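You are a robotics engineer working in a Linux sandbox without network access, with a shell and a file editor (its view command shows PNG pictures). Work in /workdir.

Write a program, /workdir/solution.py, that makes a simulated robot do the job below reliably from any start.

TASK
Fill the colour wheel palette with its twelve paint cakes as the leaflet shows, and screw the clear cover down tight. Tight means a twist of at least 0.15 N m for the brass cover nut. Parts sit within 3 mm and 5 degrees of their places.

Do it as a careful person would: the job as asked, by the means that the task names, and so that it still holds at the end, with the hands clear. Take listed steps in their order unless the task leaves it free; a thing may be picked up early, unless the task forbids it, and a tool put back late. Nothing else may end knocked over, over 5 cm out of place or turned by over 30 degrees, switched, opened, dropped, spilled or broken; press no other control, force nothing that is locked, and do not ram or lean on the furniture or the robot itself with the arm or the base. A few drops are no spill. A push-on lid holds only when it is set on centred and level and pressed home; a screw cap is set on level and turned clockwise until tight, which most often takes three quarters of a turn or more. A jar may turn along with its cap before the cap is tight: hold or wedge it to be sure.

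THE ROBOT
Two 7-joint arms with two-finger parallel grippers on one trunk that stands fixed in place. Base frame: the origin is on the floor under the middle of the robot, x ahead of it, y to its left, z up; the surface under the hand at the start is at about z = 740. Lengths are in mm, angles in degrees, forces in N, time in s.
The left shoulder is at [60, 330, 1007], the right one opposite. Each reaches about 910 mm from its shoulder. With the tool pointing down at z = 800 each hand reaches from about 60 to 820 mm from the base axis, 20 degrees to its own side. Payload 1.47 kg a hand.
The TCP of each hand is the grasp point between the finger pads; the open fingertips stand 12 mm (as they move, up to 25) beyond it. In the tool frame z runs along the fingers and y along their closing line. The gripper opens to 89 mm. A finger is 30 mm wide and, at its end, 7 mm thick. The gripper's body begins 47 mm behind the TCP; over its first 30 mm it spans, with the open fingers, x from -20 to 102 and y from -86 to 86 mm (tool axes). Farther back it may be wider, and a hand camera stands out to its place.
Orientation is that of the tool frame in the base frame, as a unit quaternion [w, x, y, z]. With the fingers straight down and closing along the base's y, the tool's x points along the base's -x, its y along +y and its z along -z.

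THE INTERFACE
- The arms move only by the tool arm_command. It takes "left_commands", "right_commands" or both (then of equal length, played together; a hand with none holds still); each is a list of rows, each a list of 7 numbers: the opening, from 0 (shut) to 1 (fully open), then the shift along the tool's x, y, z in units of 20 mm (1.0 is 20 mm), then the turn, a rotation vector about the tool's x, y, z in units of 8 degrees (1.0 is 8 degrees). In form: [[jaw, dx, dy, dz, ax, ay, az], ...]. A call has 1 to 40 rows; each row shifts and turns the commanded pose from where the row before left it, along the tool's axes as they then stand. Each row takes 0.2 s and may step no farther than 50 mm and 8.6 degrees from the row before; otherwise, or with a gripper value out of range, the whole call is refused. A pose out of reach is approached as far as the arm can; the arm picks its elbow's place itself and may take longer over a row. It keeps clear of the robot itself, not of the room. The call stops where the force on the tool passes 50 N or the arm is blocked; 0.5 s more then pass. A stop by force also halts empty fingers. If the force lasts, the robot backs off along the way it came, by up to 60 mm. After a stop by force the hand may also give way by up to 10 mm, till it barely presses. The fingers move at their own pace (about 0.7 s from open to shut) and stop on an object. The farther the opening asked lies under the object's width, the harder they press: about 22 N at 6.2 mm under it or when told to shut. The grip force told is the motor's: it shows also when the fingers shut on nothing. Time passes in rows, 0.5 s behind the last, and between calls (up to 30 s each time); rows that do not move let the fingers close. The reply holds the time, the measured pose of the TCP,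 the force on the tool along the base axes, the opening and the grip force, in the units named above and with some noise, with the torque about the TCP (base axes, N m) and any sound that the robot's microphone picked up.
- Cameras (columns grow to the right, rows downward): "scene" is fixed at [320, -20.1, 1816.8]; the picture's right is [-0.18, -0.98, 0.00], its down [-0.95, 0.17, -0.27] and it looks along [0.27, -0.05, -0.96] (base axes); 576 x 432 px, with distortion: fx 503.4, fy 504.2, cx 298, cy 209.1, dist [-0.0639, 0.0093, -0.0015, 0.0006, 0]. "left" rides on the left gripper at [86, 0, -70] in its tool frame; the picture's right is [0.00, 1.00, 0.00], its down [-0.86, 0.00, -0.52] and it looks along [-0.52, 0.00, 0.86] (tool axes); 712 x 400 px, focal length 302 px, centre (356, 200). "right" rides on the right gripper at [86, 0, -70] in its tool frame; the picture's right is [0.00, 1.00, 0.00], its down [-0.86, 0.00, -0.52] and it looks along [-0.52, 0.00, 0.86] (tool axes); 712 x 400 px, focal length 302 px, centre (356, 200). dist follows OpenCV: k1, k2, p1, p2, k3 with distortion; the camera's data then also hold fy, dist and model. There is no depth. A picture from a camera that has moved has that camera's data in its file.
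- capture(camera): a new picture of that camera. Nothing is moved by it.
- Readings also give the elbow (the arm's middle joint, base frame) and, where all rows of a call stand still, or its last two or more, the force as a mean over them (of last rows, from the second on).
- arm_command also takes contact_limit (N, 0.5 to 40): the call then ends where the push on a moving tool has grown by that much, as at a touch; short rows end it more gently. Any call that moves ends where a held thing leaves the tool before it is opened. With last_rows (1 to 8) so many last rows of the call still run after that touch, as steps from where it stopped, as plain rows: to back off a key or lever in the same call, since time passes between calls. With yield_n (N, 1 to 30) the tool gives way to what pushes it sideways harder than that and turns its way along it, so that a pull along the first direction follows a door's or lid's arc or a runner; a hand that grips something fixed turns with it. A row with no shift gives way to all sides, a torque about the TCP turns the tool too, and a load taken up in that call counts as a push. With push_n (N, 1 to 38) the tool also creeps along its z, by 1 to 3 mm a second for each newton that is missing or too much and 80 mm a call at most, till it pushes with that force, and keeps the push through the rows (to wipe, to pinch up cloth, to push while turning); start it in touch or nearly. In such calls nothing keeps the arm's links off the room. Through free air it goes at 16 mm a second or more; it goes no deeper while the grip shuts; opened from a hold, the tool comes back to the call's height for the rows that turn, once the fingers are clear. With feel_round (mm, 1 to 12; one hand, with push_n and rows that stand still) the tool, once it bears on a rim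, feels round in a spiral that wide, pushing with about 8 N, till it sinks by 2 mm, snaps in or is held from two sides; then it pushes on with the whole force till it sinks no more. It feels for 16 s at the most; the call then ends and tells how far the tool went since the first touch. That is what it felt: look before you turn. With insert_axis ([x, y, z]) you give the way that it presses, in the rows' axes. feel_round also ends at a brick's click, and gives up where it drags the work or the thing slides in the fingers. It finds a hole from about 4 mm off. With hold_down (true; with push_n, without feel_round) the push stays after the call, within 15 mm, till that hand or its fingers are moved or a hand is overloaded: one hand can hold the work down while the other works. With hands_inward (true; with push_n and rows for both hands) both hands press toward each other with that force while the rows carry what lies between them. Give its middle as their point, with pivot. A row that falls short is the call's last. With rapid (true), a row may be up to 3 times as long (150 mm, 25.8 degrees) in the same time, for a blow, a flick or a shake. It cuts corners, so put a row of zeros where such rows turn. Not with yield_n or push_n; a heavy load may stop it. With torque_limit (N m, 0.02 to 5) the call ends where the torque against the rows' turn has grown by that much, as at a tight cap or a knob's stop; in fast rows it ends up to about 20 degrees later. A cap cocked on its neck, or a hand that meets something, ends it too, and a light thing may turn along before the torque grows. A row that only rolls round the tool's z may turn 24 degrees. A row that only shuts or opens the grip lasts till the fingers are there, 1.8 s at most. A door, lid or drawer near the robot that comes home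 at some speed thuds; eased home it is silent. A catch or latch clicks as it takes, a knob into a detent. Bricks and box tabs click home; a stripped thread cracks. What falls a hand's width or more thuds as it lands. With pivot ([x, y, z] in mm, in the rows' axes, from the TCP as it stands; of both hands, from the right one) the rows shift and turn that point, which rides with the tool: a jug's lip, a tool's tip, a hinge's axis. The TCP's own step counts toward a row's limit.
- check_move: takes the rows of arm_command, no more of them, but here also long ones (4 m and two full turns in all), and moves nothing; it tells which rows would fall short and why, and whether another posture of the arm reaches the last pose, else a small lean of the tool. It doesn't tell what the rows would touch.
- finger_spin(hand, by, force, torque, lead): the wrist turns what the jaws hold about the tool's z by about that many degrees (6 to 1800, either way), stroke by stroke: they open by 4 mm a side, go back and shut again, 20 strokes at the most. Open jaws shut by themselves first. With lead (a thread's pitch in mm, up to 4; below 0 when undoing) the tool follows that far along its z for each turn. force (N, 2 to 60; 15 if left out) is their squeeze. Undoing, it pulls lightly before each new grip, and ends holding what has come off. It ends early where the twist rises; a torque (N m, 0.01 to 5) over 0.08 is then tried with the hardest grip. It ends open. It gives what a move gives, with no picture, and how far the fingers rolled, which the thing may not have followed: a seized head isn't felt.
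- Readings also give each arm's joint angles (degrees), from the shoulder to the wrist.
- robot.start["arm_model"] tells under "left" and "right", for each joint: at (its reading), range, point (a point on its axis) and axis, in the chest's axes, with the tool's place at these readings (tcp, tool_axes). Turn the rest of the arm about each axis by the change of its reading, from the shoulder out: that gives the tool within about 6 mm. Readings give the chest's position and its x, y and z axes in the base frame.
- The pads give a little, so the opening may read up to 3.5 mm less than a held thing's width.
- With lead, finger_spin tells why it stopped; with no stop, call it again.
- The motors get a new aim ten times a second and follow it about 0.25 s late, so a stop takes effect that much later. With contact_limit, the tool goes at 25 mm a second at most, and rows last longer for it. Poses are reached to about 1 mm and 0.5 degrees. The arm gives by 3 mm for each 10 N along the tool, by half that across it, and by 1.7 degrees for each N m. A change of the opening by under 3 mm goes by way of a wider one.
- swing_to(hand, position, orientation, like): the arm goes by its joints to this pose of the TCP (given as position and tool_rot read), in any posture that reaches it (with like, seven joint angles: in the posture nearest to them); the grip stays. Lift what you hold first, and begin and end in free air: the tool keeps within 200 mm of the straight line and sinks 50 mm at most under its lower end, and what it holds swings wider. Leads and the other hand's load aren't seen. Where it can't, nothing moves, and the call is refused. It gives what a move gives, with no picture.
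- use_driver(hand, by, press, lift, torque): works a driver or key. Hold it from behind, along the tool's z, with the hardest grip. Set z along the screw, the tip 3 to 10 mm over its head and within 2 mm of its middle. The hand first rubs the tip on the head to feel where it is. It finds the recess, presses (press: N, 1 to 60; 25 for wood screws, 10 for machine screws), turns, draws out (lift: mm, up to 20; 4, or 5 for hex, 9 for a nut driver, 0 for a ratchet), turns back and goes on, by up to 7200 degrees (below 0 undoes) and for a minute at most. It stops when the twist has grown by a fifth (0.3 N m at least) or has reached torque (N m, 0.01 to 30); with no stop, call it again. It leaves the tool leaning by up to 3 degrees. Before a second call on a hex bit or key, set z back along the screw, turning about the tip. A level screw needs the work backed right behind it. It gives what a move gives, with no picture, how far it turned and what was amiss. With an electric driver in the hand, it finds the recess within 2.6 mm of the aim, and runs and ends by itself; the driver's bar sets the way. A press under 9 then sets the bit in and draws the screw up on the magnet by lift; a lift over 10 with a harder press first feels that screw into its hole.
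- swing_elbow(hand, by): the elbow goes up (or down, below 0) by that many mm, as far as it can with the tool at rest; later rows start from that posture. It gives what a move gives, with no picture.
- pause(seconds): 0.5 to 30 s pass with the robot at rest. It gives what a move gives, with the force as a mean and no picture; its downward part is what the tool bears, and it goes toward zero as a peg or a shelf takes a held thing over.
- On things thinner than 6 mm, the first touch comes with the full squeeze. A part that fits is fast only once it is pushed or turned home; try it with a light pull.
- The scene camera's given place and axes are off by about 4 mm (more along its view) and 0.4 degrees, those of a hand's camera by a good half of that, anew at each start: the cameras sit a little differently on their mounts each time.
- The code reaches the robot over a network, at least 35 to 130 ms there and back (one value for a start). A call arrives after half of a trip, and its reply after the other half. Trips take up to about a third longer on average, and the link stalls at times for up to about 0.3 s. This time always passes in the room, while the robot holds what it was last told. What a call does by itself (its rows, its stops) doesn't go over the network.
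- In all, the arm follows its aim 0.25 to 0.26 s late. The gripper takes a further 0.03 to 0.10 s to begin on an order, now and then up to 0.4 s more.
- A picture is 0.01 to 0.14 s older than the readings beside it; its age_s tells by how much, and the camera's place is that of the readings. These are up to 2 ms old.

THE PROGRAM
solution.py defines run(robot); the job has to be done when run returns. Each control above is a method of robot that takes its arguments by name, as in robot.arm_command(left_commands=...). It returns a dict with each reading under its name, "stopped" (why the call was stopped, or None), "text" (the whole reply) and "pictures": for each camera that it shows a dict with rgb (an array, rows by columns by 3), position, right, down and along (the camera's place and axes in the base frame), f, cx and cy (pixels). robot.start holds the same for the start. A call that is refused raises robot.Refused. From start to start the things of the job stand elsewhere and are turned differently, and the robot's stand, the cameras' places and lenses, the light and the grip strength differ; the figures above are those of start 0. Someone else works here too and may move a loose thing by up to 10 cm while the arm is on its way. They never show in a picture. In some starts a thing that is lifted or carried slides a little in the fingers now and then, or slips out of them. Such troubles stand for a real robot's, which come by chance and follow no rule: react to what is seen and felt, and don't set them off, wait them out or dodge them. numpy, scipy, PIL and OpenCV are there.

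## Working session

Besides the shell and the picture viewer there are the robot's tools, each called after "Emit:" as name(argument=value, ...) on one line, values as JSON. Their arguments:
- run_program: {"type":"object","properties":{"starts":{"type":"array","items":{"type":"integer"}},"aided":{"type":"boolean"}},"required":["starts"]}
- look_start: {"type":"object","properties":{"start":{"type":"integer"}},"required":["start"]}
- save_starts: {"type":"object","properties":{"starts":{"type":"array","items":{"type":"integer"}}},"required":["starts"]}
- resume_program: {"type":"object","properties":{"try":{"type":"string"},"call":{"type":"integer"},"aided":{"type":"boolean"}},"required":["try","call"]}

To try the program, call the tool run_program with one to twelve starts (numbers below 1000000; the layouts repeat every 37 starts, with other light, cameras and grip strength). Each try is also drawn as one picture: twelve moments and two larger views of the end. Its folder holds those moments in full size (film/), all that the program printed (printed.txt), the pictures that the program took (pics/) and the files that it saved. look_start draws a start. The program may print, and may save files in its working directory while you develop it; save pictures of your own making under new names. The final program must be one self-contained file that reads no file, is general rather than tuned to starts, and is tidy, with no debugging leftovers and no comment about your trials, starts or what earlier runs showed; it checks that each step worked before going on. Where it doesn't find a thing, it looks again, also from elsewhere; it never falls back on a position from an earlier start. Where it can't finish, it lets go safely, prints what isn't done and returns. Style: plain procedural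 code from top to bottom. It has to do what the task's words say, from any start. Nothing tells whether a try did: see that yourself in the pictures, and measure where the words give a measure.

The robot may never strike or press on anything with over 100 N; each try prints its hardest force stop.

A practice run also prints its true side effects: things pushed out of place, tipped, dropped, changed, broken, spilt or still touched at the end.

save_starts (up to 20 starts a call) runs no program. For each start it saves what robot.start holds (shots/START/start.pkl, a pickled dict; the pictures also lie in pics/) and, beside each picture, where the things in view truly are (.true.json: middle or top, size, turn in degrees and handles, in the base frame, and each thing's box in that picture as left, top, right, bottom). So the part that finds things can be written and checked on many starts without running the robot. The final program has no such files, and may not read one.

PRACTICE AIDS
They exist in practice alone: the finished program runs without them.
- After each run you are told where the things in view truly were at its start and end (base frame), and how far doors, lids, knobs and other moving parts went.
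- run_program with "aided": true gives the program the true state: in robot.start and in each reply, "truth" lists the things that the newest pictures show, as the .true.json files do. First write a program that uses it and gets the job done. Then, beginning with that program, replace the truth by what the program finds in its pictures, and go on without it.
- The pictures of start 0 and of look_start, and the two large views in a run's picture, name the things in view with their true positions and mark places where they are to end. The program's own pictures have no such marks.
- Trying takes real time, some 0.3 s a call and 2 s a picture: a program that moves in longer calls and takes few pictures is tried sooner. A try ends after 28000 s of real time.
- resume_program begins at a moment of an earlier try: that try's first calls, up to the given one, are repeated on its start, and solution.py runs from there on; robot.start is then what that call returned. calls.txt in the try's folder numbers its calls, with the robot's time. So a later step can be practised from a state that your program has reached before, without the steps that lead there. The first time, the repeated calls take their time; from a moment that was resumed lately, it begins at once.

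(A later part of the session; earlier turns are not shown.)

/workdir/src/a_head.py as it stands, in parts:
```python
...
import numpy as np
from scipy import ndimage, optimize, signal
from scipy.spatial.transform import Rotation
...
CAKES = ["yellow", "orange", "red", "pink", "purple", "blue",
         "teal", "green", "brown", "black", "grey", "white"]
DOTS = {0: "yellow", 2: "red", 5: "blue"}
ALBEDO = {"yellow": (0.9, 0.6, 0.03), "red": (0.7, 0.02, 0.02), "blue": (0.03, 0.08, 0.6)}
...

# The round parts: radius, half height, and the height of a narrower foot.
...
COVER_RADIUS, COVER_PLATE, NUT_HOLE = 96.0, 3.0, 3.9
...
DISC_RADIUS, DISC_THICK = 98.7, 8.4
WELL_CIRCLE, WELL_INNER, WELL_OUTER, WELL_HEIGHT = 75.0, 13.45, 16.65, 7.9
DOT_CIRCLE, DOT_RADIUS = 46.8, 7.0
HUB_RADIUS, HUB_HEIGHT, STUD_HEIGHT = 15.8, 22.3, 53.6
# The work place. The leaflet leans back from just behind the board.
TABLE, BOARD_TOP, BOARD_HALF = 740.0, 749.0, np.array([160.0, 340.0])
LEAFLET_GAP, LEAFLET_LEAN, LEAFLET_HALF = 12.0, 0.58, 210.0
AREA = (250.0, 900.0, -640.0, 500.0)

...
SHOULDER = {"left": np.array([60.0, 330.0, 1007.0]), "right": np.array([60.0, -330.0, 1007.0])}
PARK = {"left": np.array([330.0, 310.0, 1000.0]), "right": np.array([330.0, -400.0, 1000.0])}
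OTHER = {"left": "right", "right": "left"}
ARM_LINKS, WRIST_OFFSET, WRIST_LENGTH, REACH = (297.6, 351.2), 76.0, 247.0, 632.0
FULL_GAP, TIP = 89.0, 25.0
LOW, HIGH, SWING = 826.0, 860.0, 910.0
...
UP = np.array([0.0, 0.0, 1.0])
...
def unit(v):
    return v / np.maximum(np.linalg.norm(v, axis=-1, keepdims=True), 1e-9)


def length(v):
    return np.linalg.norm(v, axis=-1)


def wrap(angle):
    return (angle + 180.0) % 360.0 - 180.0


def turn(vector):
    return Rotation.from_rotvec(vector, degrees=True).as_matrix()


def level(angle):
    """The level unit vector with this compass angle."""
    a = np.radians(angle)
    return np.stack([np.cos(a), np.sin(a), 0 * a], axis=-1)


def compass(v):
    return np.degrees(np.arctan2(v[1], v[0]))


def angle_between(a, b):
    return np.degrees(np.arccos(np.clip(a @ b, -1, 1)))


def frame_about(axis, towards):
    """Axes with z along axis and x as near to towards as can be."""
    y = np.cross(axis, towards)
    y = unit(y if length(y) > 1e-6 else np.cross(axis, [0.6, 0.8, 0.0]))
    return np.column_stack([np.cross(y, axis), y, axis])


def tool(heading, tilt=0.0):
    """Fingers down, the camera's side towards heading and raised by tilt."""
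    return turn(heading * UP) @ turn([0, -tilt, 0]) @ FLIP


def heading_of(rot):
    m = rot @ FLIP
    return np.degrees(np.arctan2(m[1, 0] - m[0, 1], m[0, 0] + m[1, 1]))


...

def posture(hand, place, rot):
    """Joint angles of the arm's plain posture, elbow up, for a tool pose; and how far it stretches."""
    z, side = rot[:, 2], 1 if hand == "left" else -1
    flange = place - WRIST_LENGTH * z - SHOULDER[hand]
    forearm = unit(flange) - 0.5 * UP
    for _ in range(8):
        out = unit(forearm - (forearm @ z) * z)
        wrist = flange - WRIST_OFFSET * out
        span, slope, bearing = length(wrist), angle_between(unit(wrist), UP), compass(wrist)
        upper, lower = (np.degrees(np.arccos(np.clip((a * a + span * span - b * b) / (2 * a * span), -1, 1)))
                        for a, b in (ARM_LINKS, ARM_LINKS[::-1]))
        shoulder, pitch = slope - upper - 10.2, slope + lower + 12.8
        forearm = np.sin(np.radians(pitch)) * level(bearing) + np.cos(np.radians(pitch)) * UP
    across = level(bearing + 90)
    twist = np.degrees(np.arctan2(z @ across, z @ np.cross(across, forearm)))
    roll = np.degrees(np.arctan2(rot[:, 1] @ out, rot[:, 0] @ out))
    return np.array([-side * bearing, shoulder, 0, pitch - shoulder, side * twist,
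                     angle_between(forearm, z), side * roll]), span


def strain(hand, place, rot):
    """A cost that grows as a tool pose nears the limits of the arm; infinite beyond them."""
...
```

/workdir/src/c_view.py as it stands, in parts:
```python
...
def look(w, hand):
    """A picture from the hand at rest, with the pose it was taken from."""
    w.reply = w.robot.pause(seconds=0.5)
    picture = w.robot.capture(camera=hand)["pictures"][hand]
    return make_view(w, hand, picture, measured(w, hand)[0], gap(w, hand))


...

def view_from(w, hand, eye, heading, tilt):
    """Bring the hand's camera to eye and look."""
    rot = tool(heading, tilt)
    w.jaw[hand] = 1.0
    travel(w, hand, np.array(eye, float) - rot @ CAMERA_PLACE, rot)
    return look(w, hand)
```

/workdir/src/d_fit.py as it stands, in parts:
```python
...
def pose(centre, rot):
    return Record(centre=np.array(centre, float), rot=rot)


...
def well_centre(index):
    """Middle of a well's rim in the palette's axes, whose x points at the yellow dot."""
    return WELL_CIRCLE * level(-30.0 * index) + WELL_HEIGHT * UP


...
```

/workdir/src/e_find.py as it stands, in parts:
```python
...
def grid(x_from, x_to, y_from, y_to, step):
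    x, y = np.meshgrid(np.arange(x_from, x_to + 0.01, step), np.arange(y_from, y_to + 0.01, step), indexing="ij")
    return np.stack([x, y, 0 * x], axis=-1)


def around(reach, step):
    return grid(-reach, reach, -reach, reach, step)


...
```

```bash
cd /workdir; python - <<'E'
s=open('/workdir/src/a_head.py').read()
s=s.replace("side * twist,","-side * twist,")
a=s.index("def heading_of("); b=s.index("def posture(")
s=s[:a]+'''def turn_between(a, b):
    """The rotation vector that takes orientation a to b."""
    return Rotation.from_matrix(b @ a.T).as_rotvec(degrees=True)


def aligning(a, b):
    """The least turn that takes direction a to b."""
    return turn(angle_between(a, b) * unit(np.cross(a, b)))


'''+s[b:]
a=s.index("def wrap("); b=s.index("def turn(")
s=s[:a]+s[b:]
a=s.index("ALBEDO = "); b=s.index("# The round parts")
s=s[:a]+'''# Linear colours as a share of the grey table's.
ALBEDO = {"yellow": (2.2, 1.4, 0.09), "orange": (2.1, 0.45, 0.07), "red": (1.6, 0.1, 0.1),
          "pink": (2.2, 0.37, 0.9), "purple": (0.52, 0.18, 1.05), "blue": (0.13, 0.25, 1.2),
          "teal": (0.08, 0.77, 0.7), "green": (0.25, 1.05, 0.12), "brown": (0.56, 0.22, 0.09),
          "black": (0.1, 0.1, 0.09), "grey": (0.75, 0.75, 0.75), "white": (2.2, 2.15, 2.0),
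          "nut": (1.0, 0.65, 0.08)}
WOOD, ENAMEL = (0.71, 0.45, 0.24), (2.0, 2.0, 1.8)

'''+s[b:]
s=s.replace("HUB_RADIUS, HUB_HEIGHT, STUD_HEIGHT = 15.8, 22.3, 53.6","HUB_RADIUS, HUB_HEIGHT, STUD_HEIGHT = 15.8, 22.3, 53.6\nSEAT_HEIGHT = {\"cake\": 10.6, \"cover\": 31.8, \"nut\": 48.4}")
s=s.replace("AREA = (250.0, 900.0, -640.0, 500.0)","AREA = (235.0, 930.0, -680.0, 560.0)")
s=s.replace("from scipy import ndimage, optimize, signal","from scipy import ndimage, optimize")
open('/workdir/src/a_head.py','w').write(s)
E
cat >> dev/data.py <<'E'
def wrap(a): return (a+180.)%360-180
E
cat > src/b_move.py <<'E'
# ---------------------------------------------------------------- moving

def measured(w, hand):
    q = w.reply[hand + "_tool_rot"]
    rot = Rotation.from_quat([q[1], q[2], q[3], q[0]]).as_matrix()
    return np.array(w.reply[hand + "_position"], float), rot


def gap(w, hand):
    return w.reply[hand + "_finger_gap"]


def holding(w, hand):
    return w.jaw[hand] == 0 and gap(w, hand) > 12


def send(w, hand, rows, **options):
    """Play rows. True if they all ran; if not, the aim is set to where the tool is."""
    for i in range(0, len(rows), 40):
        w.reply = w.robot.arm_command(**{hand + "_commands": rows[i:i + 40]}, **options)
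        if w.reply["stopped"]:
            w.aim[hand] = measured(w, hand)
            return False
    return True


def follow(w, hand, poses, step=40.0, **options):
    """Move straight from pose to pose, step mm a row. True if the tool got to the last one."""
    (place, rot), rows = w.aim[hand], []
    for goal, goal_rot in poses:
        way, swing = goal - place, turn_between(rot, goal_rot)
        count = int(np.ceil(max(length(way) / step, length(swing) / 7.5) - 1e-3))
        for _ in range(count):
            rows.append([w.jaw[hand], *(way @ rot / count / 20).tolist(), *(swing @ rot / count / 8).tolist()])
            place, rot = place + way / count, turn(swing / count) @ rot
    if not send(w, hand, rows, **options):
        return False
    reached = measured(w, hand)
    arrived = length(reached[0] - place) < 8.0 and length(turn_between(reached[1], rot)) < 2.5
    w.aim[hand] = (place, rot) if arrived else reached
    return arrived


def shift(w, hand, by, step=20.0, **options):
    place, rot = w.aim[hand]
    return follow(w, hand, [(place + by, rot)], step, **options)


def home_in(w, hand, goal, within):
    """Small moves until the measured tool stands at goal, in spite of the arm's play."""
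    for _ in range(5):
        error = goal - measured(w, hand)[0]
        if (length(error[:2]) < within and abs(error[2]) < 1.2) or not shift(w, hand, 0.7 * error):
            break


def set_gap(w, hand, opening):
    w.jaw[hand] = opening / FULL_GAP
    send(w, hand, [[w.jaw[hand], 0, 0, 0, 0, 0, 0]] * 2)


def raised(place, height):
    return np.array([place[0], place[1], max(place[2], height)])


def easy_place(w, hand, place):
    """The nearest place where the hand, pointing down, can roll freely and clear of the leaflet."""
    away = (place - SHOULDER[hand])[:2]
    x, y = SHOULDER[hand][:2] + unit(away) * np.clip(length(away), 330.0, 670.0)
    return np.array([min(x, w.leaflet[0] - 55.0), y, place[2]])


def pointing_down(hand, place, roll):
    """The pose with the fingers straight down and the last joint at this angle."""
    return place, tool(compass(place - SHOULDER[hand]) + (roll if hand == "left" else -roll))


def swing(w, hand, place, rot):
    """Go by the joints to a pose in free air, into the plain posture."""
    x, y, z, s = Rotation.from_matrix(rot).as_quat().tolist()
    try:
        w.reply = w.robot.swing_to(hand=hand, position=place.tolist(), orientation=[s, x, y, z],
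                                   like=posture(hand, place, rot)[0].tolist())
    except w.robot.Refused:
        return
    w.aim[hand] = measured(w, hand)


def travel(w, hand, goal, rot, height=HIGH, second_try=False):
    """Take the hand up, across and down to a pose; the other hand makes way. True if it got there.
    Rolling the wrist by rows draws the elbow aside, so an empty hand rolls far by swinging."""
    other = OTHER[hand]
    if goal is not PARK[hand] and length(w.aim[other][0] - PARK[other]) > 30:
        travel(w, other, PARK[other], tool(0))
    laden, (start, start_rot) = holding(w, hand), w.aim[hand]
    step = 22.0 if laden else 45.0
    plain, roll = posture(hand, start, start_rot)[0], posture(hand, goal, rot)[0][6]
    drift = np.abs(w.reply[hand + "_joint angles"] - plain)[[2, 4]].max()
    by_joints = second_try or drift > (55 if laden else 25) or (abs(roll - plain[6]) > 45 and not laden)
    if height < HIGH and any(length((start + t * (goal - start) - w.palette.centre)[:2]) < 60
                             for t in np.linspace(0, 1, 40)):
        height = HIGH
    ends = [easy_place(w, hand, raised(p, SWING if by_joints else height)) for p in (start, goal)]
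    poses = [(raised(start, height), start_rot)]
    if by_joints:
        follow(w, hand, poses + [pointing_down(hand, ends[0], plain[6])], step)
        if holding(w, hand) == laden:
            swing(w, hand, *pointing_down(hand, ends[1], roll))
        if length(w.aim[hand][0] - ends[1]) > 10 or holding(w, hand) != laden:
            return False
        poses = []
    elif length(turn_between(start_rot, rot)) > 20 or abs(roll - plain[6]) > 90:
        poses += [pointing_down(hand, ends[0] + t * (ends[1] - ends[0]), plain[6] + t * (roll - plain[6]))
                  for t in np.linspace(0, 1, 2 + int(abs(roll - plain[6]) // 100))]
    if follow(w, hand, poses + [(raised(goal, height), rot), (goal, rot)], step):
        return True
    return not second_try and holding(w, hand) == laden and travel(w, hand, goal, rot, height, True)


E
python - <<'E'
s=open('/workdir/src/c_view.py').read()
a=s.index("def view_from(")
s=s[:a]+'''def look_from(w, hand, place, rot):
    """Look from a tool pose, or from the nearest one that is easy to reach."""
    if not holding(w, hand):
        w.jaw[hand] = 1.0
    travel(w, hand, easy_place(w, hand, np.array(place, float)), rot)
    return look(w, hand)


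'''
open('/workdir/src/c_view.py','w').write(s)
E
cat > src/f_plan.py <<'E'
# ---------------------------------------------------------------- planning

def size_of(name):
    return NUT if name == "nut" else KNOB if name == "cover" else CAKE


def seat_of(w, name):
    """The pose in which a part belongs."""
    local = SEAT_HEIGHT.get(name, SEAT_HEIGHT["cake"]) * UP
    if name in CAKES:
        local[:2] = well_centre(CAKES.index(name))[:2]
    return pose(w.palette.centre + w.palette.rot @ local, w.palette.rot)


def board_inset(w, points):
    """How far points lie inside the board's outline; below 0 outside it."""
    local = np.abs((points - w.board.centre)[..., :2] @ w.board.rot[:2, :2]) - BOARD_HALF
    return -(length(np.maximum(local, 0)) + np.minimum(local.max(-1), 0))


def off_board(w, point):
    """The level direction that leads from the board across its nearest edge."""
    return unit(board_inset(w, point - np.eye(3)) - board_inset(w, point + np.eye(3)))


def on_palette(w, points, margin=0.0):
    return length(points[..., :2] - w.palette.centre[:2]) < DISC_RADIUS + margin


def ground(w, points, margin=0.0):
    """Height of table or board under points, which count as margin mm wide."""
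    return np.where(board_inset(w, points) > -margin, BOARD_TOP, TABLE)


def floor(w, points, margin=0.0):
    """The same, with the palette and the rims of its wells."""
    away, axis = (points - w.palette.centre)[..., :2], w.palette.rot[:, 2]
    rims = np.abs(length(away) - WELL_CIRCLE) < WELL_OUTER + margin
    top = w.palette.centre[2] - away @ axis[:2] / axis[2] + WELL_HEIGHT * rims
    return np.where(on_palette(w, points, margin), top, ground(w, points, margin))


def from_column(points, centre, radius, top):
    """Distance from points to an upright column."""
    d = np.stack([length(points[..., :2] - centre[:2]) - radius, points[..., 2] - top], -1)
    return length(np.maximum(d, 0)) + np.minimum(d.max(-1), 0)


def room(w, points, but):
    """Distance from points to the nearest thing other than the named one."""
    middle = w.palette.centre
    columns = [(middle, HUB_RADIUS, middle[2] + HUB_HEIGHT), (middle, 3.0, middle[2] + STUD_HEIGHT)]
    for name, thing in {**w.things, **{name: seat_of(w, name) for name in w.seated}}.items():
        if name != but:
            (radius, half, _), leaning = size_of(name), thing.rot[2, 2] < 0.98
            columns.append((thing.centre, radius + 3 * leaning, thing.centre[2] + half + 5 * leaning))
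            if name == "cover":
                columns.append((thing.centre, COVER_RADIUS, thing.centre[2] - half + COVER_PLATE))
    x, y, z = np.moveaxis(points - w.leaflet, -1, 0)
    leaflet = np.maximum(0.86 * (LEAFLET_LEAN * z - x), np.abs(y) - LEAFLET_HALF)
    return np.min([from_column(points, *column) for column in columns] + [leaflet], axis=0)


def hand_points(opening):
    """Points on the fingers, and on the rest of the hand, in the tool's axes."""
    fingers = [[x, side * (opening / 2 + y), z] for side in (-1, 1) for x in (-15, -5, 5, 15)
               for y, z in ((0, TIP), (7, TIP), (7, TIP - 9), (14, TIP - 20), (16, TIP - 34))]
    body = [[x, side * y, z] for side in (-1, 1) for x in (-20, 20)
            for y, z in ((opening / 2 + 32, -22), (opening / 2 + 44, -47), (35, -47), (0, -47))]
    body += [[x, y, z] for x, z in ((60, -47), (104, -47), (112, -95)) for y in (-26, 0, 26)]
    body += [[r * x, r * y, z] for x, y, _ in level(45.0 * np.arange(8))
             for r, z in ((40, -80), (45, -110), (50, -150), (55, -190), (60, -250))]
    return np.array(fingers, float), np.array(body, float)


def hand_cost(w, hand, place, rot, opening, but):
    """Cost of working at a tool pose: strain on the arm, and too little room round the hand."""
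    parked = PARK[OTHER[hand]][:2] + [40.0, 0.0]
    if min(length(p[:2] - parked) for p in (place, place - WRIST_LENGTH * rot[:, 2])) < 250:
        return np.inf
    cost = max(strain(hand, place, rot), strain(hand, place - HOVER * rot[:, 2], rot))
    if cost == np.inf:
        return cost
    fingers, body = (place + p @ rot.T for p in hand_points(opening))
    clear = min(room(w, fingers, but).min(), room(w, body, but).min() - 4, (body[:, 2] - floor(w, body, 5)).min() - 4)
    return cost + 1.5 * max(0.0, 12.0 - clear) + 25.0 * max(0.0, 2.0 - clear)


def cheapest(w, options, name):
    """Of options with a cost of their own, the one that is best together with the hand's cost."""
    best = None
    for option in sorted(options, key=lambda o: o.cost):
        if best and option.cost > best.cost:
            break
        option.cost += hand_cost(w, option.hand, option.place, option.rot, option.opening, name)
        if option.cost < (best.cost if best else 250.0):
            best = option
    return best


def lean_of(axis):
    """Angle of an axis, in the tool's axes, about the closing line; above 0 towards the camera."""
    return np.degrees(np.arctan2(axis[0], -axis[2]))


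def grasp_rotations(axis):
    """Tool orientations that close across the axis."""
    rotations = [frame_about(-axis, level(a)) for a in range(0, 360, 10) if axis[2] > 0.7]
    downs = [-UP] + [np.sin(np.radians(t)) * level(a) - np.cos(np.radians(t)) * UP
                     for t in (8, 16, 24, 32, 40, 47) for a in range(0, 360, 12)]
    return rotations + [frame_about(down, side * axis) for down in downs for side in (-1, 1)
                        if abs(down @ axis) < 0.995]


def plan_grasp(w, name, like=None):
    """The best way to take a part, or None; with like, the best of those close to that grasp.
    A grasp is final if the right hand can seat the part without setting it down first."""
    thing, (radius, _, _) = w.things[name], size_of(name)
    opening, options = 2 * radius + 18.0, []
    tips = np.array([[x, y * s, TIP] for x in (-15, 0, 15) for y in (radius, opening / 2 + 7) for s in (-1, 1)])
    for rot in grasp_rotations(thing.rot[:, 2]):
        lean = lean_of(thing.rot[:, 2] @ rot)
        straight = abs(lean) < 1.0
        if (like and length(turn_between(like.rot, rot)) > 18) or (name == "cover" and not straight):
            continue
        depth = TIP - (6.5 if not straight else 0.0 if name in CAKES else 2.5)
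        place = thing.centre - rot @ [-4.0 if lean > 50 else 0.0, 0.0, depth]
        points = place + tips @ rot.T
        short = max(0.0, (floor(w, points, 3) + 2.2 - points[:, 2]).max() / -rot[2, 2])
        cost = 0.25 * angle_between(rot[:, 2], -UP) + 0.5 * short + 8.0 * max(0.0, depth + short - TIP)
        cost += 0.4 * abs(np.degrees(np.arcsin(rot[2, 1]))) + 40.0 * (not -48.0 < lean < 93.0)
        cost += 0.3 * min(max(0.0, lean - 60.0), 33.0) + 0.3 * min(max(0.0, -15.0 - lean), 35.0)
        for hand in [like.hand] if like else OTHER:
            final = straight and hand == "right"
            fault = sum(length(turn_between(g.rot, rot)) < 25 for g in w.failed if g.hand == hand)
            options.append(Record(hand=hand, place=place - short * rot[:, 2], rot=rot, opening=opening, final=final,
                                  cost=cost + 22.0 * (not final) + 4.0 * (hand == "left") + 15.0 * fault
                                  + 0.02 * abs(compass(rot[:, 0] @ turn(compass(place - SHOULDER[hand]) * UP)))))
    return cheapest(w, options, name)


def plan_set_down(w, hand, name, held):
    """The best way to stand a held part upright on a free spot that the right hand reaches."""
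    (radius, half, _), (start, start_rot) = size_of(name), w.aim[hand]
    wide = COVER_RADIUS if name == "cover" else radius
    spots = grid(330, 740, -560, 220, 15.0).reshape(-1, 3)
    spots[:, 2] = ground(w, spots)
    free = np.minimum(room(w, spots, name), length((spots - w.palette.centre)[:, :2]) - DISC_RADIUS) - wide
    far = length((spots - SHOULDER["right"])[:, :2])
    costs = (0.02 * length(spots - start) + 0.02 * length(spots - w.palette.centre) + 0.6 * np.maximum(38 - free, 0)
             + 0.1 * np.maximum(np.abs(far - 520) - 120, 0))
    fine = (free > 12) & (np.abs(board_inset(w, spots)) > wide + 18) & (far < 690)
    fine &= length((spots - PARK["left"])[:, :2] - [40.0, 0.0]) > 262
    lean, options = lean_of(held.rot[:, 2]), []
    for tilt in {np.clip(lean + change, -24.0, 62.0) for change in (0, -12, -24, 12)}:
        rest = abs(lean - tilt) if abs(lean) < 110 else 0.0
        for heading in range(0, 360, 15):
            rot = tool(heading, tilt)
            cost = 0.4 * rest + 2.0 * max(0.0, rest - 28) + 0.15 * abs(tilt) + 0.04 * length(turn_between(start_rot, rot))
            centre = underside(size_of(name), rot @ held.rot[:, 2]) * UP
            options += [Record(hand=hand, place=spots[k] + centre - rot @ held.centre, rot=rot, spot=spots[k],
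                               opening=2 * radius + 18.0, cost=cost + costs[k])
                        for k in np.flatnonzero(fine)[np.argsort(costs[fine])[:80]]]
    return cheapest(w, options, name)


def palette_cost(w, centres):
    """How badly the palette would stand: wells out of the right hand's reach, or apt to tip."""
    far = length((centres - SHOULDER["right"])[..., :2])
    return np.maximum(np.abs(far - 505.0) - 122.0, 0) + 0.7 * np.maximum(45.0 - np.abs(board_inset(w, centres)), 0)


def plan_slide(w):
    """A short slide that leaves the palette standing better, or None."""
    now = w.palette.centre
    centres = now + around(44, 2.0).reshape(-1, 3)
    costs = palette_cost(w, centres) + 0.05 * length(centres - now)
    costs[length((centres - w.palette_home)[:, :2]) > 44] = np.inf
    costs[board_inset(w, centres) * board_inset(w, now) < 0] = np.inf
    for name, thing in w.things.items():
        needed = DISC_RADIUS + (COVER_RADIUS if name == "cover" else 16.0) + 6.0
        for t in (0.3, 0.6, 1.0):
            costs[length((now + t * (centres - now) - thing.centre)[:, :2])
                  < min(needed, length((now - thing.centre)[:2]))] = np.inf
    return centres[costs.argmin()] - now if costs.min() < palette_cost(w, now) - 5.0 else None


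E
sed -i 's/^LOW, HIGH, SWING = .*/LOW, HIGH, SWING, HOVER = 826.0, 860.0, 910.0, 36.0/' src/a_head.py; sed -n '/^def find_palette/,$p' src/e_find.py
```

```text
def find_palette(w, views, area):
    """Rim and hub give the palette's place, the wells and the coloured dots its turn."""
    rim = np.vstack([circle(0 * UP, DISC_RADIUS, 64), circle(HUB_HEIGHT * UP, HUB_RADIUS, 12)])
    cells = grid(*area, 3.0)
    scores = score_map(views, lambda eye: rim, pose((BOARD_TOP + DISC_THICK - 2) * UP, np.eye(3)), cells, 500)
    peaks = np.flatnonzero(scores == ndimage.maximum_filter(scores, 9))
    empty = [i for i, name in enumerate(CAKES) if name not in w.seated]
    shape, found = palette_outline(empty, ()), []
    for peak in peaks[np.argsort(-scores.flat[peaks])[:4]]:
        rest = palette_rest(w, cells.reshape(-1, 3)[peak])
        rest = best_shift(views, lambda eye: rim, rest, around(8, 2.0), 500)
        rings = palette_outline(range(12), ())
        found.append(max((best_shift(views, rings, pose(rest.centre, rest.rot @ turn(a * UP)), around(4, 2.0), 1500)
                          for a in np.arange(0, 30, 1.5)), key=lambda p: p.score))
    best = max(found, key=lambda p: p.score)
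    spots = DOT_CIRCLE * level(-30.0 * np.arange(12))[:, None] + circle(0 * UP, 3.5, 6)[:, :3]
    tints = []
    for view in views:
        colour, seen = colours_at(view, best.centre + spots @ best.rot.T)
        if seen.all(1).sum() >= 7:
            tint = np.where(seen.all(1)[:, None], np.log(colour.mean(1) + 0.01), np.nan)
            tint -= np.nanmedian(tint, 0)
            tints.append(np.nan_to_num(tint - tint.mean(1, keepdims=True)))
    if best.score < 0.2 or not tints:
        return None
    tints = np.mean(tints, 0)
    match = np.array([[tints[(k + i) % 12] @ unit(tint_of(ALBEDO[name])) for i, name in DOTS.items()]
                      for k in range(12)])
    k = np.clip(match, -0.5, 0.5).sum(1).argmax()
    if np.sort(match[k])[1] < 0.15:
        return None
    best.rot = best.rot @ turn(-30.0 * k * UP)
    return fit(views, palette_outline(empty), best, [4, 4, 2, 1.5, 1.5, 3], (4, 3, 2))


def tint_of(colour):
    tint = np.log(np.asarray(colour) + 0.02)
    return tint - tint.mean(-1, keepdims=True)


def cover_outline(eye):
    return np.vstack([drum(KNOB)(eye), circle((COVER_PLATE - KNOB[1]) * UP, COVER_RADIUS, 72)])


def find_cover(w, views, area):
    """The clear cover shows by its green rim and knob."""
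    cells = grid(*area, 3.0)
    scores = score_map(views, cover_outline, pose([*cells.mean((0, 1))[:2], BOARD_TOP + KNOB[1]], np.eye(3)),
                       cells - cells.mean((0, 1)), 500)
    scores[length(cells[..., :2] - w.palette.centre[:2]) < 40] = 0
    centre = cells.reshape(-1, 3)[scores.argmax()]
    best = best_shift(views, cover_outline, pose(centre + (ground(w, centre) + KNOB[1]) * UP, np.eye(3)),
                      around(8, 2.0), 500)
    return fit(views, cover_outline, best, [4, 4, 1, 1, 1, 0.01], (4, 3, 2)) if best.score > 0.25 else None


def closed_spots(view):
    """Places in a view that edges surround at about a cake's radius, with how fully they do."""
    edges, ring = edge_maps(view) * view.free, 0.0
    for k in range(16):
        ray = np.zeros((39, 39), np.uint8)
        ends = np.round(19 + np.outer([7, 19], level(22.5 * k)[:2])).astype(int).tolist()
        ring = ring + cv2.dilate(edges[k % 8], cv2.line(ray, ends[0], ends[1], 1)) / (16 * 255)
    ring = cv2.GaussianBlur(ring, (0, 0), 2.5)
    rows, columns = np.nonzero((ring == ndimage.maximum_filter(ring, 21)) & (ring > 0.55))
    return [(ring[r, c], on_plane(view, np.array([c, r]), BOARD_TOP + 10)) for r, c in zip(rows, columns)]


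def resting(w, size, centre, axis):
    """The pose of a round part that rests here with this axis."""
    radius, half, foot = size
    drop = max(half * abs(axis[2]), (half - foot) * abs(axis[2]) + radius * length(axis[:2]))
    lowest = centre + (8 * unit(axis * [1, 1, 0]) if 0.2 < axis[2] < 0.98 else 0)
    return pose([*centre[:2], floor(w, lowest) + drop], frame_about(axis, level(0)))


def on_palette(w, point, margin=0.0):
    return length(point[..., :2] - w.palette.centre[:2]) < DISC_RADIUS + margin


def drum_guesses(w, views, size, near, reach):
    """The best pose of a round part near a place for each way to rest: upright, leaning, lying."""
    shape, guesses = drum(size), []
    tilts = {0: [0], 90: range(0, 180, 15)}
    if on_palette(w, near, 25):
        tilts.update({tilt: range(0, 360, 30) for tilt in (22, 42, 65)})
    elif abs(board_inset(w, near)) < 30:
        tilts.update({tilt: compass(off_board(w, near)) + np.arange(-45, 46, 15) for tilt in (26, 40)})
    for tilt, directions in tilts.items():
        found = []
        for direction in directions:
            axis = turn(tilt * level(direction + 90)) @ UP
            at = best_shift(views, shape, resting(w, size, near, axis), around(reach, 2.0), 25)
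            rest = resting(w, size, at.centre, axis)
            found.append(at if rest.centre[2] == at.centre[2] else best_shift(views, shape, rest, around(6, 2.0), 25))
        guesses.append(max(found, key=lambda at: at.score))
        guesses[-1].score -= 0.025 * (tilt != 0)
    return sorted(guesses, key=lambda at: -at.score)


def refine_drum(w, view, size, guess):
    """Fit a resting part closely, keeping it on what it rests on."""
    axis, uneven = guess.rot[:, 2], on_palette(w, guess.centre, 20)
    leans = 0.2 < axis[2] < 0.99
    spread = [3, 3, 3 if uneven else 1 if leans else 0.2] + [8 if leans else 3 if uneven else 0.01] * 2 + [8]
    guess = best_shift([view], drum(size), guess, around(3.0, 0.6), 25)
    at = fit([view], drum(size), guess, spread, (4, 3, 2) if axis[2] < 0.99 else (2, 1.5))
    at.score = best_shift([view], drum(size), at, around(0, 1), 25).score - 0.025 * (axis[2] < 0.99)
    return at


def albedo_of(w, views, at):
    """The colour of a round part's upper side, as a share of what the table would show there."""
    top = at.centre + 9 * UP + circle(0 * UP, 7.5, 16)[:, :3]
    beside = at.centre + np.vstack([circle(0 * UP, r, 24)[:, :3] for r in (25, 33)])
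    beside[:, 2] = ground(w, beside)
    under = np.where(beside[:, 2:] > TABLE, WOOD, 1.0)
    white = on_palette(w, beside)
    beside[white, 2], under[white] = w.palette.centre[2], ENAMEL
    albedos = []
    for view in views:
        (colour, seen), (light, lit) = colours_at(view, top[None]), colours_at(view, beside[None])
        if seen.sum() > 4 and lit.sum() > 4:
            light = (light[0] + 0.002)[lit[0]] / under[lit[0]]
            level_of = light.mean(1, keepdims=True)
            light = np.median(light / level_of, 0) * np.percentile(level_of, 60)
            albedos.append(np.median(colour[seen], 0) / light)
    return np.median(albedos, 0) if albedos else None


def find_drums(w, views, near, reach, palette_too):
    """All that looks like a cake or the nut within reach of a place, with its colour."""
    views = [Record(**vars(v)) for v in views if edge_maps(v) is not None]
    for view in views:
        hide(view, w.leaflet + leaflet_corners(270.0) * [1, 1.02, 1])
    found, tried = [], [w.seated[name] for name in w.seated]
    for _, spot in sorted((s for view in views for s in closed_spots(view)), key=lambda s: -s[0]):
        rim = spot + circle(0 * UP, 14.0, 6)[:, :3]
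        seeing = [v for v in views if in_sight(v, project(v, rim)[None]).mean() > 0.6]
        seeing = sorted(seeing, key=lambda v: length(v.eye - spot))[:3]
        if (not seeing or length(spot[:2] - near[:2]) > reach
                or not (AREA[0] < spot[0] < AREA[1] and AREA[2] < spot[1] < AREA[3])
                or any(length(spot[:2] - p[:2]) < 10 for p in tried)
                or any(length(spot[:2] - at.centre[:2]) < 24 for at in found if at.score > 0.55)
                or length(spot[:2] - w.things["cover"].centre[:2]) < 28
                or (on_palette(w, spot, 8) and not palette_too)):
            continue
        tried.append(spot)
        at = drum_guesses(w, seeing, CAKE, spot, 10)[0]
        at.views = seeing
        found.append(at)
    found = sorted((at for at in found if at.score > 0.25), key=lambda at: -at.score)
    return [at for k, at in enumerate(found) if all(length(at.centre - b.centre) > 20 for b in found[:k])]
```

```bash
cd /workdir && ls -la . src dev && wc -l src/* && cat src/a_head.py src/b_move.py
```

```text
.:
total 48
drwxr-xr-x  8 agent agent  4096 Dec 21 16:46 .
drwxr-xr-x 22 root  root   4096 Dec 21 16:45 ..
drwxr-xr-x  2 agent agent  4096 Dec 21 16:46 dev
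drwxr-xr-x  2 agent agent  4096 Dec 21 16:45 pics
drwxr-xr-x 22 agent agent  4096 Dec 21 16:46 runs
drwxr-xr-x 39 agent agent  4096 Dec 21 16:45 shots
-rw-r--r--  1 agent agent 10559 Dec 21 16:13 solution.py
drwxr-xr-x  2 agent agent  4096 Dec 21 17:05 src
drwxr-xr-x  3 agent agent  4096 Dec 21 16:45 start0
-rw-r--r--  1 agent agent   209 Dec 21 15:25 truth.py

dev:
total 60
drwxr-xr-x 2 agent agent 4096 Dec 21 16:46 .
drwxr-xr-x 8 agent agent 4096 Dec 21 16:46 ..
-rw-r--r-- 1 agent agent 2663 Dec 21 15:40 base.py
-rw-r--r-- 1 agent agent  877 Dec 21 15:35 chk.py
-rw-r--r-- 1 agent agent 3760 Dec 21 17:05 data.py
-rw-r--r-- 1 agent agent 3143 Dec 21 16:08 gather.py
-rw-r--r-- 1 agent agent  476 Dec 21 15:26 geo.py
-rw-r--r-- 1 agent agent 1530 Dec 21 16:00 leaf.py
-rw-r--r-- 1 agent agent 1139 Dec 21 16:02 leaf2.py
-rw-r--r-- 1 agent agent  559 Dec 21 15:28 mont.py
-rw-r--r-- 1 agent agent 1332 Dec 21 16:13 t1.py
-rw-r--r-- 1 agent agent 1450 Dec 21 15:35 v0.py
-rw-r--r-- 1 agent agent 3147 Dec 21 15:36 v1.py
-rw-r--r-- 1 agent agent 2115 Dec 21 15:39 v2.py
-rw-r--r-- 1 agent agent 2191 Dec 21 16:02 v3.py

src:
total 60
drwxr-xr-x 2 agent agent  4096 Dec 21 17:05 .
drwxr-xr-x 8 agent agent  4096 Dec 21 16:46 ..
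-rw-r--r-- 1 agent agent  5764 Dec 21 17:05 a_head.py
-rw-r--r-- 1 agent agent  5158 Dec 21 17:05 b_move.py
-rw-r--r-- 1 agent agent  3163 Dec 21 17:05 c_view.py
-rw-r--r-- 1 agent agent  7828 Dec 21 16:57 d_fit.py
-rw-r--r-- 1 agent agent 11808 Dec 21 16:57 e_find.py
-rw-r--r-- 1 agent agent  9956 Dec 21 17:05 f_plan.py
  137 src/a_head.py
  119 src/b_move.py
   77 src/c_view.py
  152 src/d_fit.py
  237 src/e_find.py
  187 src/f_plan.py
  909 total
"""Fill the colour wheel palette as the leaflet shows and screw its cover down.

The hand cameras find everything by fitting the known shapes to edges. The right hand fills
the wells and fits cover and nut. Cakes that are out of its reach, lean or lie on their side
are first stood upright on a free spot. Lengths are in mm, angles in degrees.
"""
from types import SimpleNamespace as Record

import cv2
import numpy as np
from scipy import ndimage, optimize
from scipy.spatial.transform import Rotation

# The leaflet's order, clockwise from the yellow dot; steps 2 to 5 take three cakes each.
CAKES = ["yellow", "orange", "red", "pink", "purple", "blue",
         "teal", "green", "brown", "black", "grey", "white"]
DOTS = {0: "yellow", 2: "red", 5: "blue"}
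# Linear colours as a share of the grey table's.
ALBEDO = {"yellow": (2.2, 1.4, 0.09), "orange": (2.1, 0.45, 0.07), "red": (1.6, 0.1, 0.1),
          "pink": (2.2, 0.37, 0.9), "purple": (0.52, 0.18, 1.05), "blue": (0.13, 0.25, 1.2),
          "teal": (0.08, 0.77, 0.7), "green": (0.25, 1.05, 0.12), "brown": (0.56, 0.22, 0.09),
          "black": (0.1, 0.1, 0.09), "grey": (0.75, 0.75, 0.75), "white": (2.2, 2.15, 2.0),
          "nut": (1.0, 0.65, 0.08)}
WOOD, ENAMEL = (0.71, 0.45, 0.24), (2.0, 2.0, 1.8)

# The round parts: radius, half height, and the height of a narrower foot.
CAKE, NUT, KNOB = (13.0, 10.0, 0.0), (14.0, 7.0, 4.5), (17.0, 9.5, 3.0)
COVER_RADIUS, COVER_PLATE, NUT_HOLE = 96.0, 3.0, 3.9
# The palette; heights count from the top of its disc.
DISC_RADIUS, DISC_THICK = 98.7, 8.4
WELL_CIRCLE, WELL_INNER, WELL_OUTER, WELL_HEIGHT = 75.0, 13.45, 16.65, 7.9
DOT_CIRCLE, DOT_RADIUS = 46.8, 7.0
HUB_RADIUS, HUB_HEIGHT, STUD_HEIGHT = 15.8, 22.3, 53.6
SEAT_HEIGHT = {"cake": 10.6, "cover": 31.8, "nut": 48.4}
# The work place. The leaflet leans back from just behind the board.
TABLE, BOARD_TOP, BOARD_HALF = 740.0, 749.0, np.array([160.0, 340.0])
LEAFLET_GAP, LEAFLET_LEAN, LEAFLET_HALF = 12.0, 0.58, 210.0
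AREA = (235.0, 930.0, -680.0, 560.0)

# The robot.
SHOULDER = {"left": np.array([60.0, 330.0, 1007.0]), "right": np.array([60.0, -330.0, 1007.0])}
PARK = {"left": np.array([330.0, 310.0, 1000.0]), "right": np.array([330.0, -400.0, 1000.0])}
OTHER = {"left": "right", "right": "left"}
ARM_LINKS, WRIST_OFFSET, WRIST_LENGTH, REACH = (297.6, 351.2), 76.0, 247.0, 632.0
FULL_GAP, TIP = 89.0, 25.0
LOW, HIGH, SWING, HOVER = 826.0, 860.0, 910.0, 36.0
CAMERA_PLACE = np.array([86.0, 0.0, -70.0])
CAMERA_AXES = np.array([[0, 1, 0], [-0.8551, 0, -0.5186], [-0.5186, 0, 0.8551]]).T
TONES = np.array([[0.33, 0.7, -0.4], [0.34, -0.7, -0.4], [0.33, 0.0, 0.8]], np.float32)
UP = np.array([0.0, 0.0, 1.0])
FLIP = np.diag([1.0, -1.0, -1.0])


class GiveUp(Exception):
    """The job can't be carried on."""


# ---------------------------------------------------------------- geometry

def unit(v):
    return v / np.maximum(np.linalg.norm(v, axis=-1, keepdims=True), 1e-9)


def length(v):
    return np.linalg.norm(v, axis=-1)


def turn(vector):
    return Rotation.from_rotvec(vector, degrees=True).as_matrix()


def level(angle):
    """The level unit vector with this compass angle."""
    a = np.radians(angle)
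    return np.stack([np.cos(a), np.sin(a), 0 * a], axis=-1)


def compass(v):
    return np.degrees(np.arctan2(v[1], v[0]))


def angle_between(a, b):
    return np.degrees(np.arccos(np.clip(a @ b, -1, 1)))


def frame_about(axis, towards):
    """Axes with z along axis and x as near to towards as can be."""
    y = np.cross(axis, towards)
    y = unit(y if length(y) > 1e-6 else np.cross(axis, [0.6, 0.8, 0.0]))
    return np.column_stack([np.cross(y, axis), y, axis])


def tool(heading, tilt=0.0):
    """Fingers down, the camera's side towards heading and raised by tilt."""
    return turn(heading * UP) @ turn([0, -tilt, 0]) @ FLIP


def turn_between(a, b):
    """The rotation vector that takes orientation a to b."""
    return Rotation.from_matrix(b @ a.T).as_rotvec(degrees=True)


def aligning(a, b):
    """The least turn that takes direction a to b."""
    return turn(angle_between(a, b) * unit(np.cross(a, b)))


def posture(hand, place, rot):
    """Joint angles of the arm's plain posture, elbow up, for a tool pose; and how far it stretches."""
    z, side = rot[:, 2], 1 if hand == "left" else -1
    flange = place - WRIST_LENGTH * z - SHOULDER[hand]
    forearm = unit(flange) - 0.5 * UP
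    for _ in range(8):
        out = unit(forearm - (forearm @ z) * z)
        wrist = flange - WRIST_OFFSET * out
        span, slope, bearing = length(wrist), angle_between(unit(wrist), UP), compass(wrist)
        upper, lower = (np.degrees(np.arccos(np.clip((a * a + span * span - b * b) / (2 * a * span), -1, 1)))
                        for a, b in (ARM_LINKS, ARM_LINKS[::-1]))
        shoulder, pitch = slope - upper - 10.2, slope + lower + 12.8
        forearm = np.sin(np.radians(pitch)) * level(bearing) + np.cos(np.radians(pitch)) * UP
    across = level(bearing + 90)
    twist = np.degrees(np.arctan2(z @ across, z @ np.cross(across, forearm)))
    roll = np.degrees(np.arctan2(rot[:, 1] @ out, rot[:, 0] @ out))
    return np.array([-side * bearing, shoulder, 0, pitch - shoulder, -side * twist,
                     angle_between(forearm, z), side * roll]), span


def strain(hand, place, rot):
    """A cost that grows as a tool pose nears the limits of the arm; infinite beyond them."""
    joints, span = posture(hand, place, rot)
    twist, bend, roll = np.abs(joints[4:])
    if span > REACH or joints[3] > 168 or twist > 105 or bend < 10 or roll > 163:
        return np.inf
    return (0.12 * max(0.0, roll - 110) + 0.1 * max(0.0, span - 605) + 0.3 * max(0.0, joints[3] - 150)
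            + 0.6 * max(0.0, 28 - bend) + 0.1 * max(0.0, twist - 50))


# ---------------------------------------------------------------- moving

def measured(w, hand):
    q = w.reply[hand + "_tool_rot"]
    rot = Rotation.from_quat([q[1], q[2], q[3], q[0]]).as_matrix()
    return np.array(w.reply[hand + "_position"], float), rot


def gap(w, hand):
    return w.reply[hand + "_finger_gap"]


def holding(w, hand):
    return w.jaw[hand] == 0 and gap(w, hand) > 12


def send(w, hand, rows, **options):
    """Play rows. True if they all ran; if not, the aim is set to where the tool is."""
    for i in range(0, len(rows), 40):
        w.reply = w.robot.arm_command(**{hand + "_commands": rows[i:i + 40]}, **options)
        if w.reply["stopped"]:
            w.aim[hand] = measured(w, hand)
            return False
    return True


def follow(w, hand, poses, step=40.0, **options):
    """Move straight from pose to pose, step mm a row. True if the tool got to the last one."""
    (place, rot), rows = w.aim[hand], []
    for goal, goal_rot in poses:
        way, swing = goal - place, turn_between(rot, goal_rot)
        count = int(np.ceil(max(length(way) / step, length(swing) / 7.5) - 1e-3))
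        for _ in range(count):
            rows.append([w.jaw[hand], *(way @ rot / count / 20).tolist(), *(swing @ rot / count / 8).tolist()])
            place, rot = place + way / count, turn(swing / count) @ rot
    if not send(w, hand, rows, **options):
        return False
    reached = measured(w, hand)
    arrived = length(reached[0] - place) < 8.0 and length(turn_between(reached[1], rot)) < 2.5
    w.aim[hand] = (place, rot) if arrived else reached
    return arrived


def shift(w, hand, by, step=20.0, **options):
    place, rot = w.aim[hand]
    return follow(w, hand, [(place + by, rot)], step, **options)


def home_in(w, hand, goal, within):
    """Small moves until the measured tool stands at goal, in spite of the arm's play."""
    for _ in range(5):
        error = goal - measured(w, hand)[0]
        if (length(error[:2]) < within and abs(error[2]) < 1.2) or not shift(w, hand, 0.7 * error):
            break


def set_gap(w, hand, opening):
    w.jaw[hand] = opening / FULL_GAP
    send(w, hand, [[w.jaw[hand], 0, 0, 0, 0, 0, 0]] * 2)


def raised(place, height):
    return np.array([place[0], place[1], max(place[2], height)])


def easy_place(w, hand, place):
    """The nearest place where the hand, pointing down, can roll freely and clear of the leaflet."""
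    away = (place - SHOULDER[hand])[:2]
    x, y = SHOULDER[hand][:2] + unit(away) * np.clip(length(away), 330.0, 670.0)
    return np.array([min(x, w.leaflet[0] - 55.0), y, place[2]])


def pointing_down(hand, place, roll):
    """The pose with the fingers straight down and the last joint at this angle."""
    return place, tool(compass(place - SHOULDER[hand]) + (roll if hand == "left" else -roll))


def swing(w, hand, place, rot):
    """Go by the joints to a pose in free air, into the plain posture."""
    x, y, z, s = Rotation.from_matrix(rot).as_quat().tolist()
    try:
        w.reply = w.robot.swing_to(hand=hand, position=place.tolist(), orientation=[s, x, y, z],
                                   like=posture(hand, place, rot)[0].tolist())
    except w.robot.Refused:
        return
    w.aim[hand] = measured(w, hand)


def travel(w, hand, goal, rot, height=HIGH, second_try=False):
    """Take the hand up, across and down to a pose; the other hand makes way. True if it got there.
    Rolling the wrist by rows draws the elbow aside, so an empty hand rolls far by swinging."""
    other = OTHER[hand]
    if goal is not PARK[hand] and length(w.aim[other][0] - PARK[other]) > 30:
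        travel(w, other, PARK[other], tool(0))
    laden, (start, start_rot) = holding(w, hand), w.aim[hand]
    step = 22.0 if laden else 45.0
    plain, roll = posture(hand, start, start_rot)[0], posture(hand, goal, rot)[0][6]
    drift = np.abs(w.reply[hand + "_joint angles"] - plain)[[2, 4]].max()
    by_joints = second_try or drift > (55 if laden else 25) or (abs(roll - plain[6]) > 45 and not laden)
    if height < HIGH and any(length((start + t * (goal - start) - w.palette.centre)[:2]) < 60
                             for t in np.linspace(0, 1, 40)):
        height = HIGH
    ends = [easy_place(w, hand, raised(p, SWING if by_joints else height)) for p in (start, goal)]
    poses = [(raised(start, height), start_rot)]
    if by_joints:
        follow(w, hand, poses + [pointing_down(hand, ends[0], plain[6])], step)
        if holding(w, hand) == laden:
            swing(w, hand, *pointing_down(hand, ends[1], roll))
        if length(w.aim[hand][0] - ends[1]) > 10 or holding(w, hand) != laden:
            return False
        poses = []
    elif length(turn_between(start_rot, rot)) > 20 or abs(roll - plain[6]) > 90:
        poses += [pointing_down(hand, ends[0] + t * (ends[1] - ends[0]), plain[6] + t * (roll - plain[6]))
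                  for t in np.linspace(0, 1, 2 + int(abs(roll - plain[6]) // 100))]
    if follow(w, hand, poses + [(raised(goal, height), rot), (goal, rot)], step):
        return True
    return not second_try and holding(w, hand) == laden and travel(w, hand, goal, rot, height, True)
```

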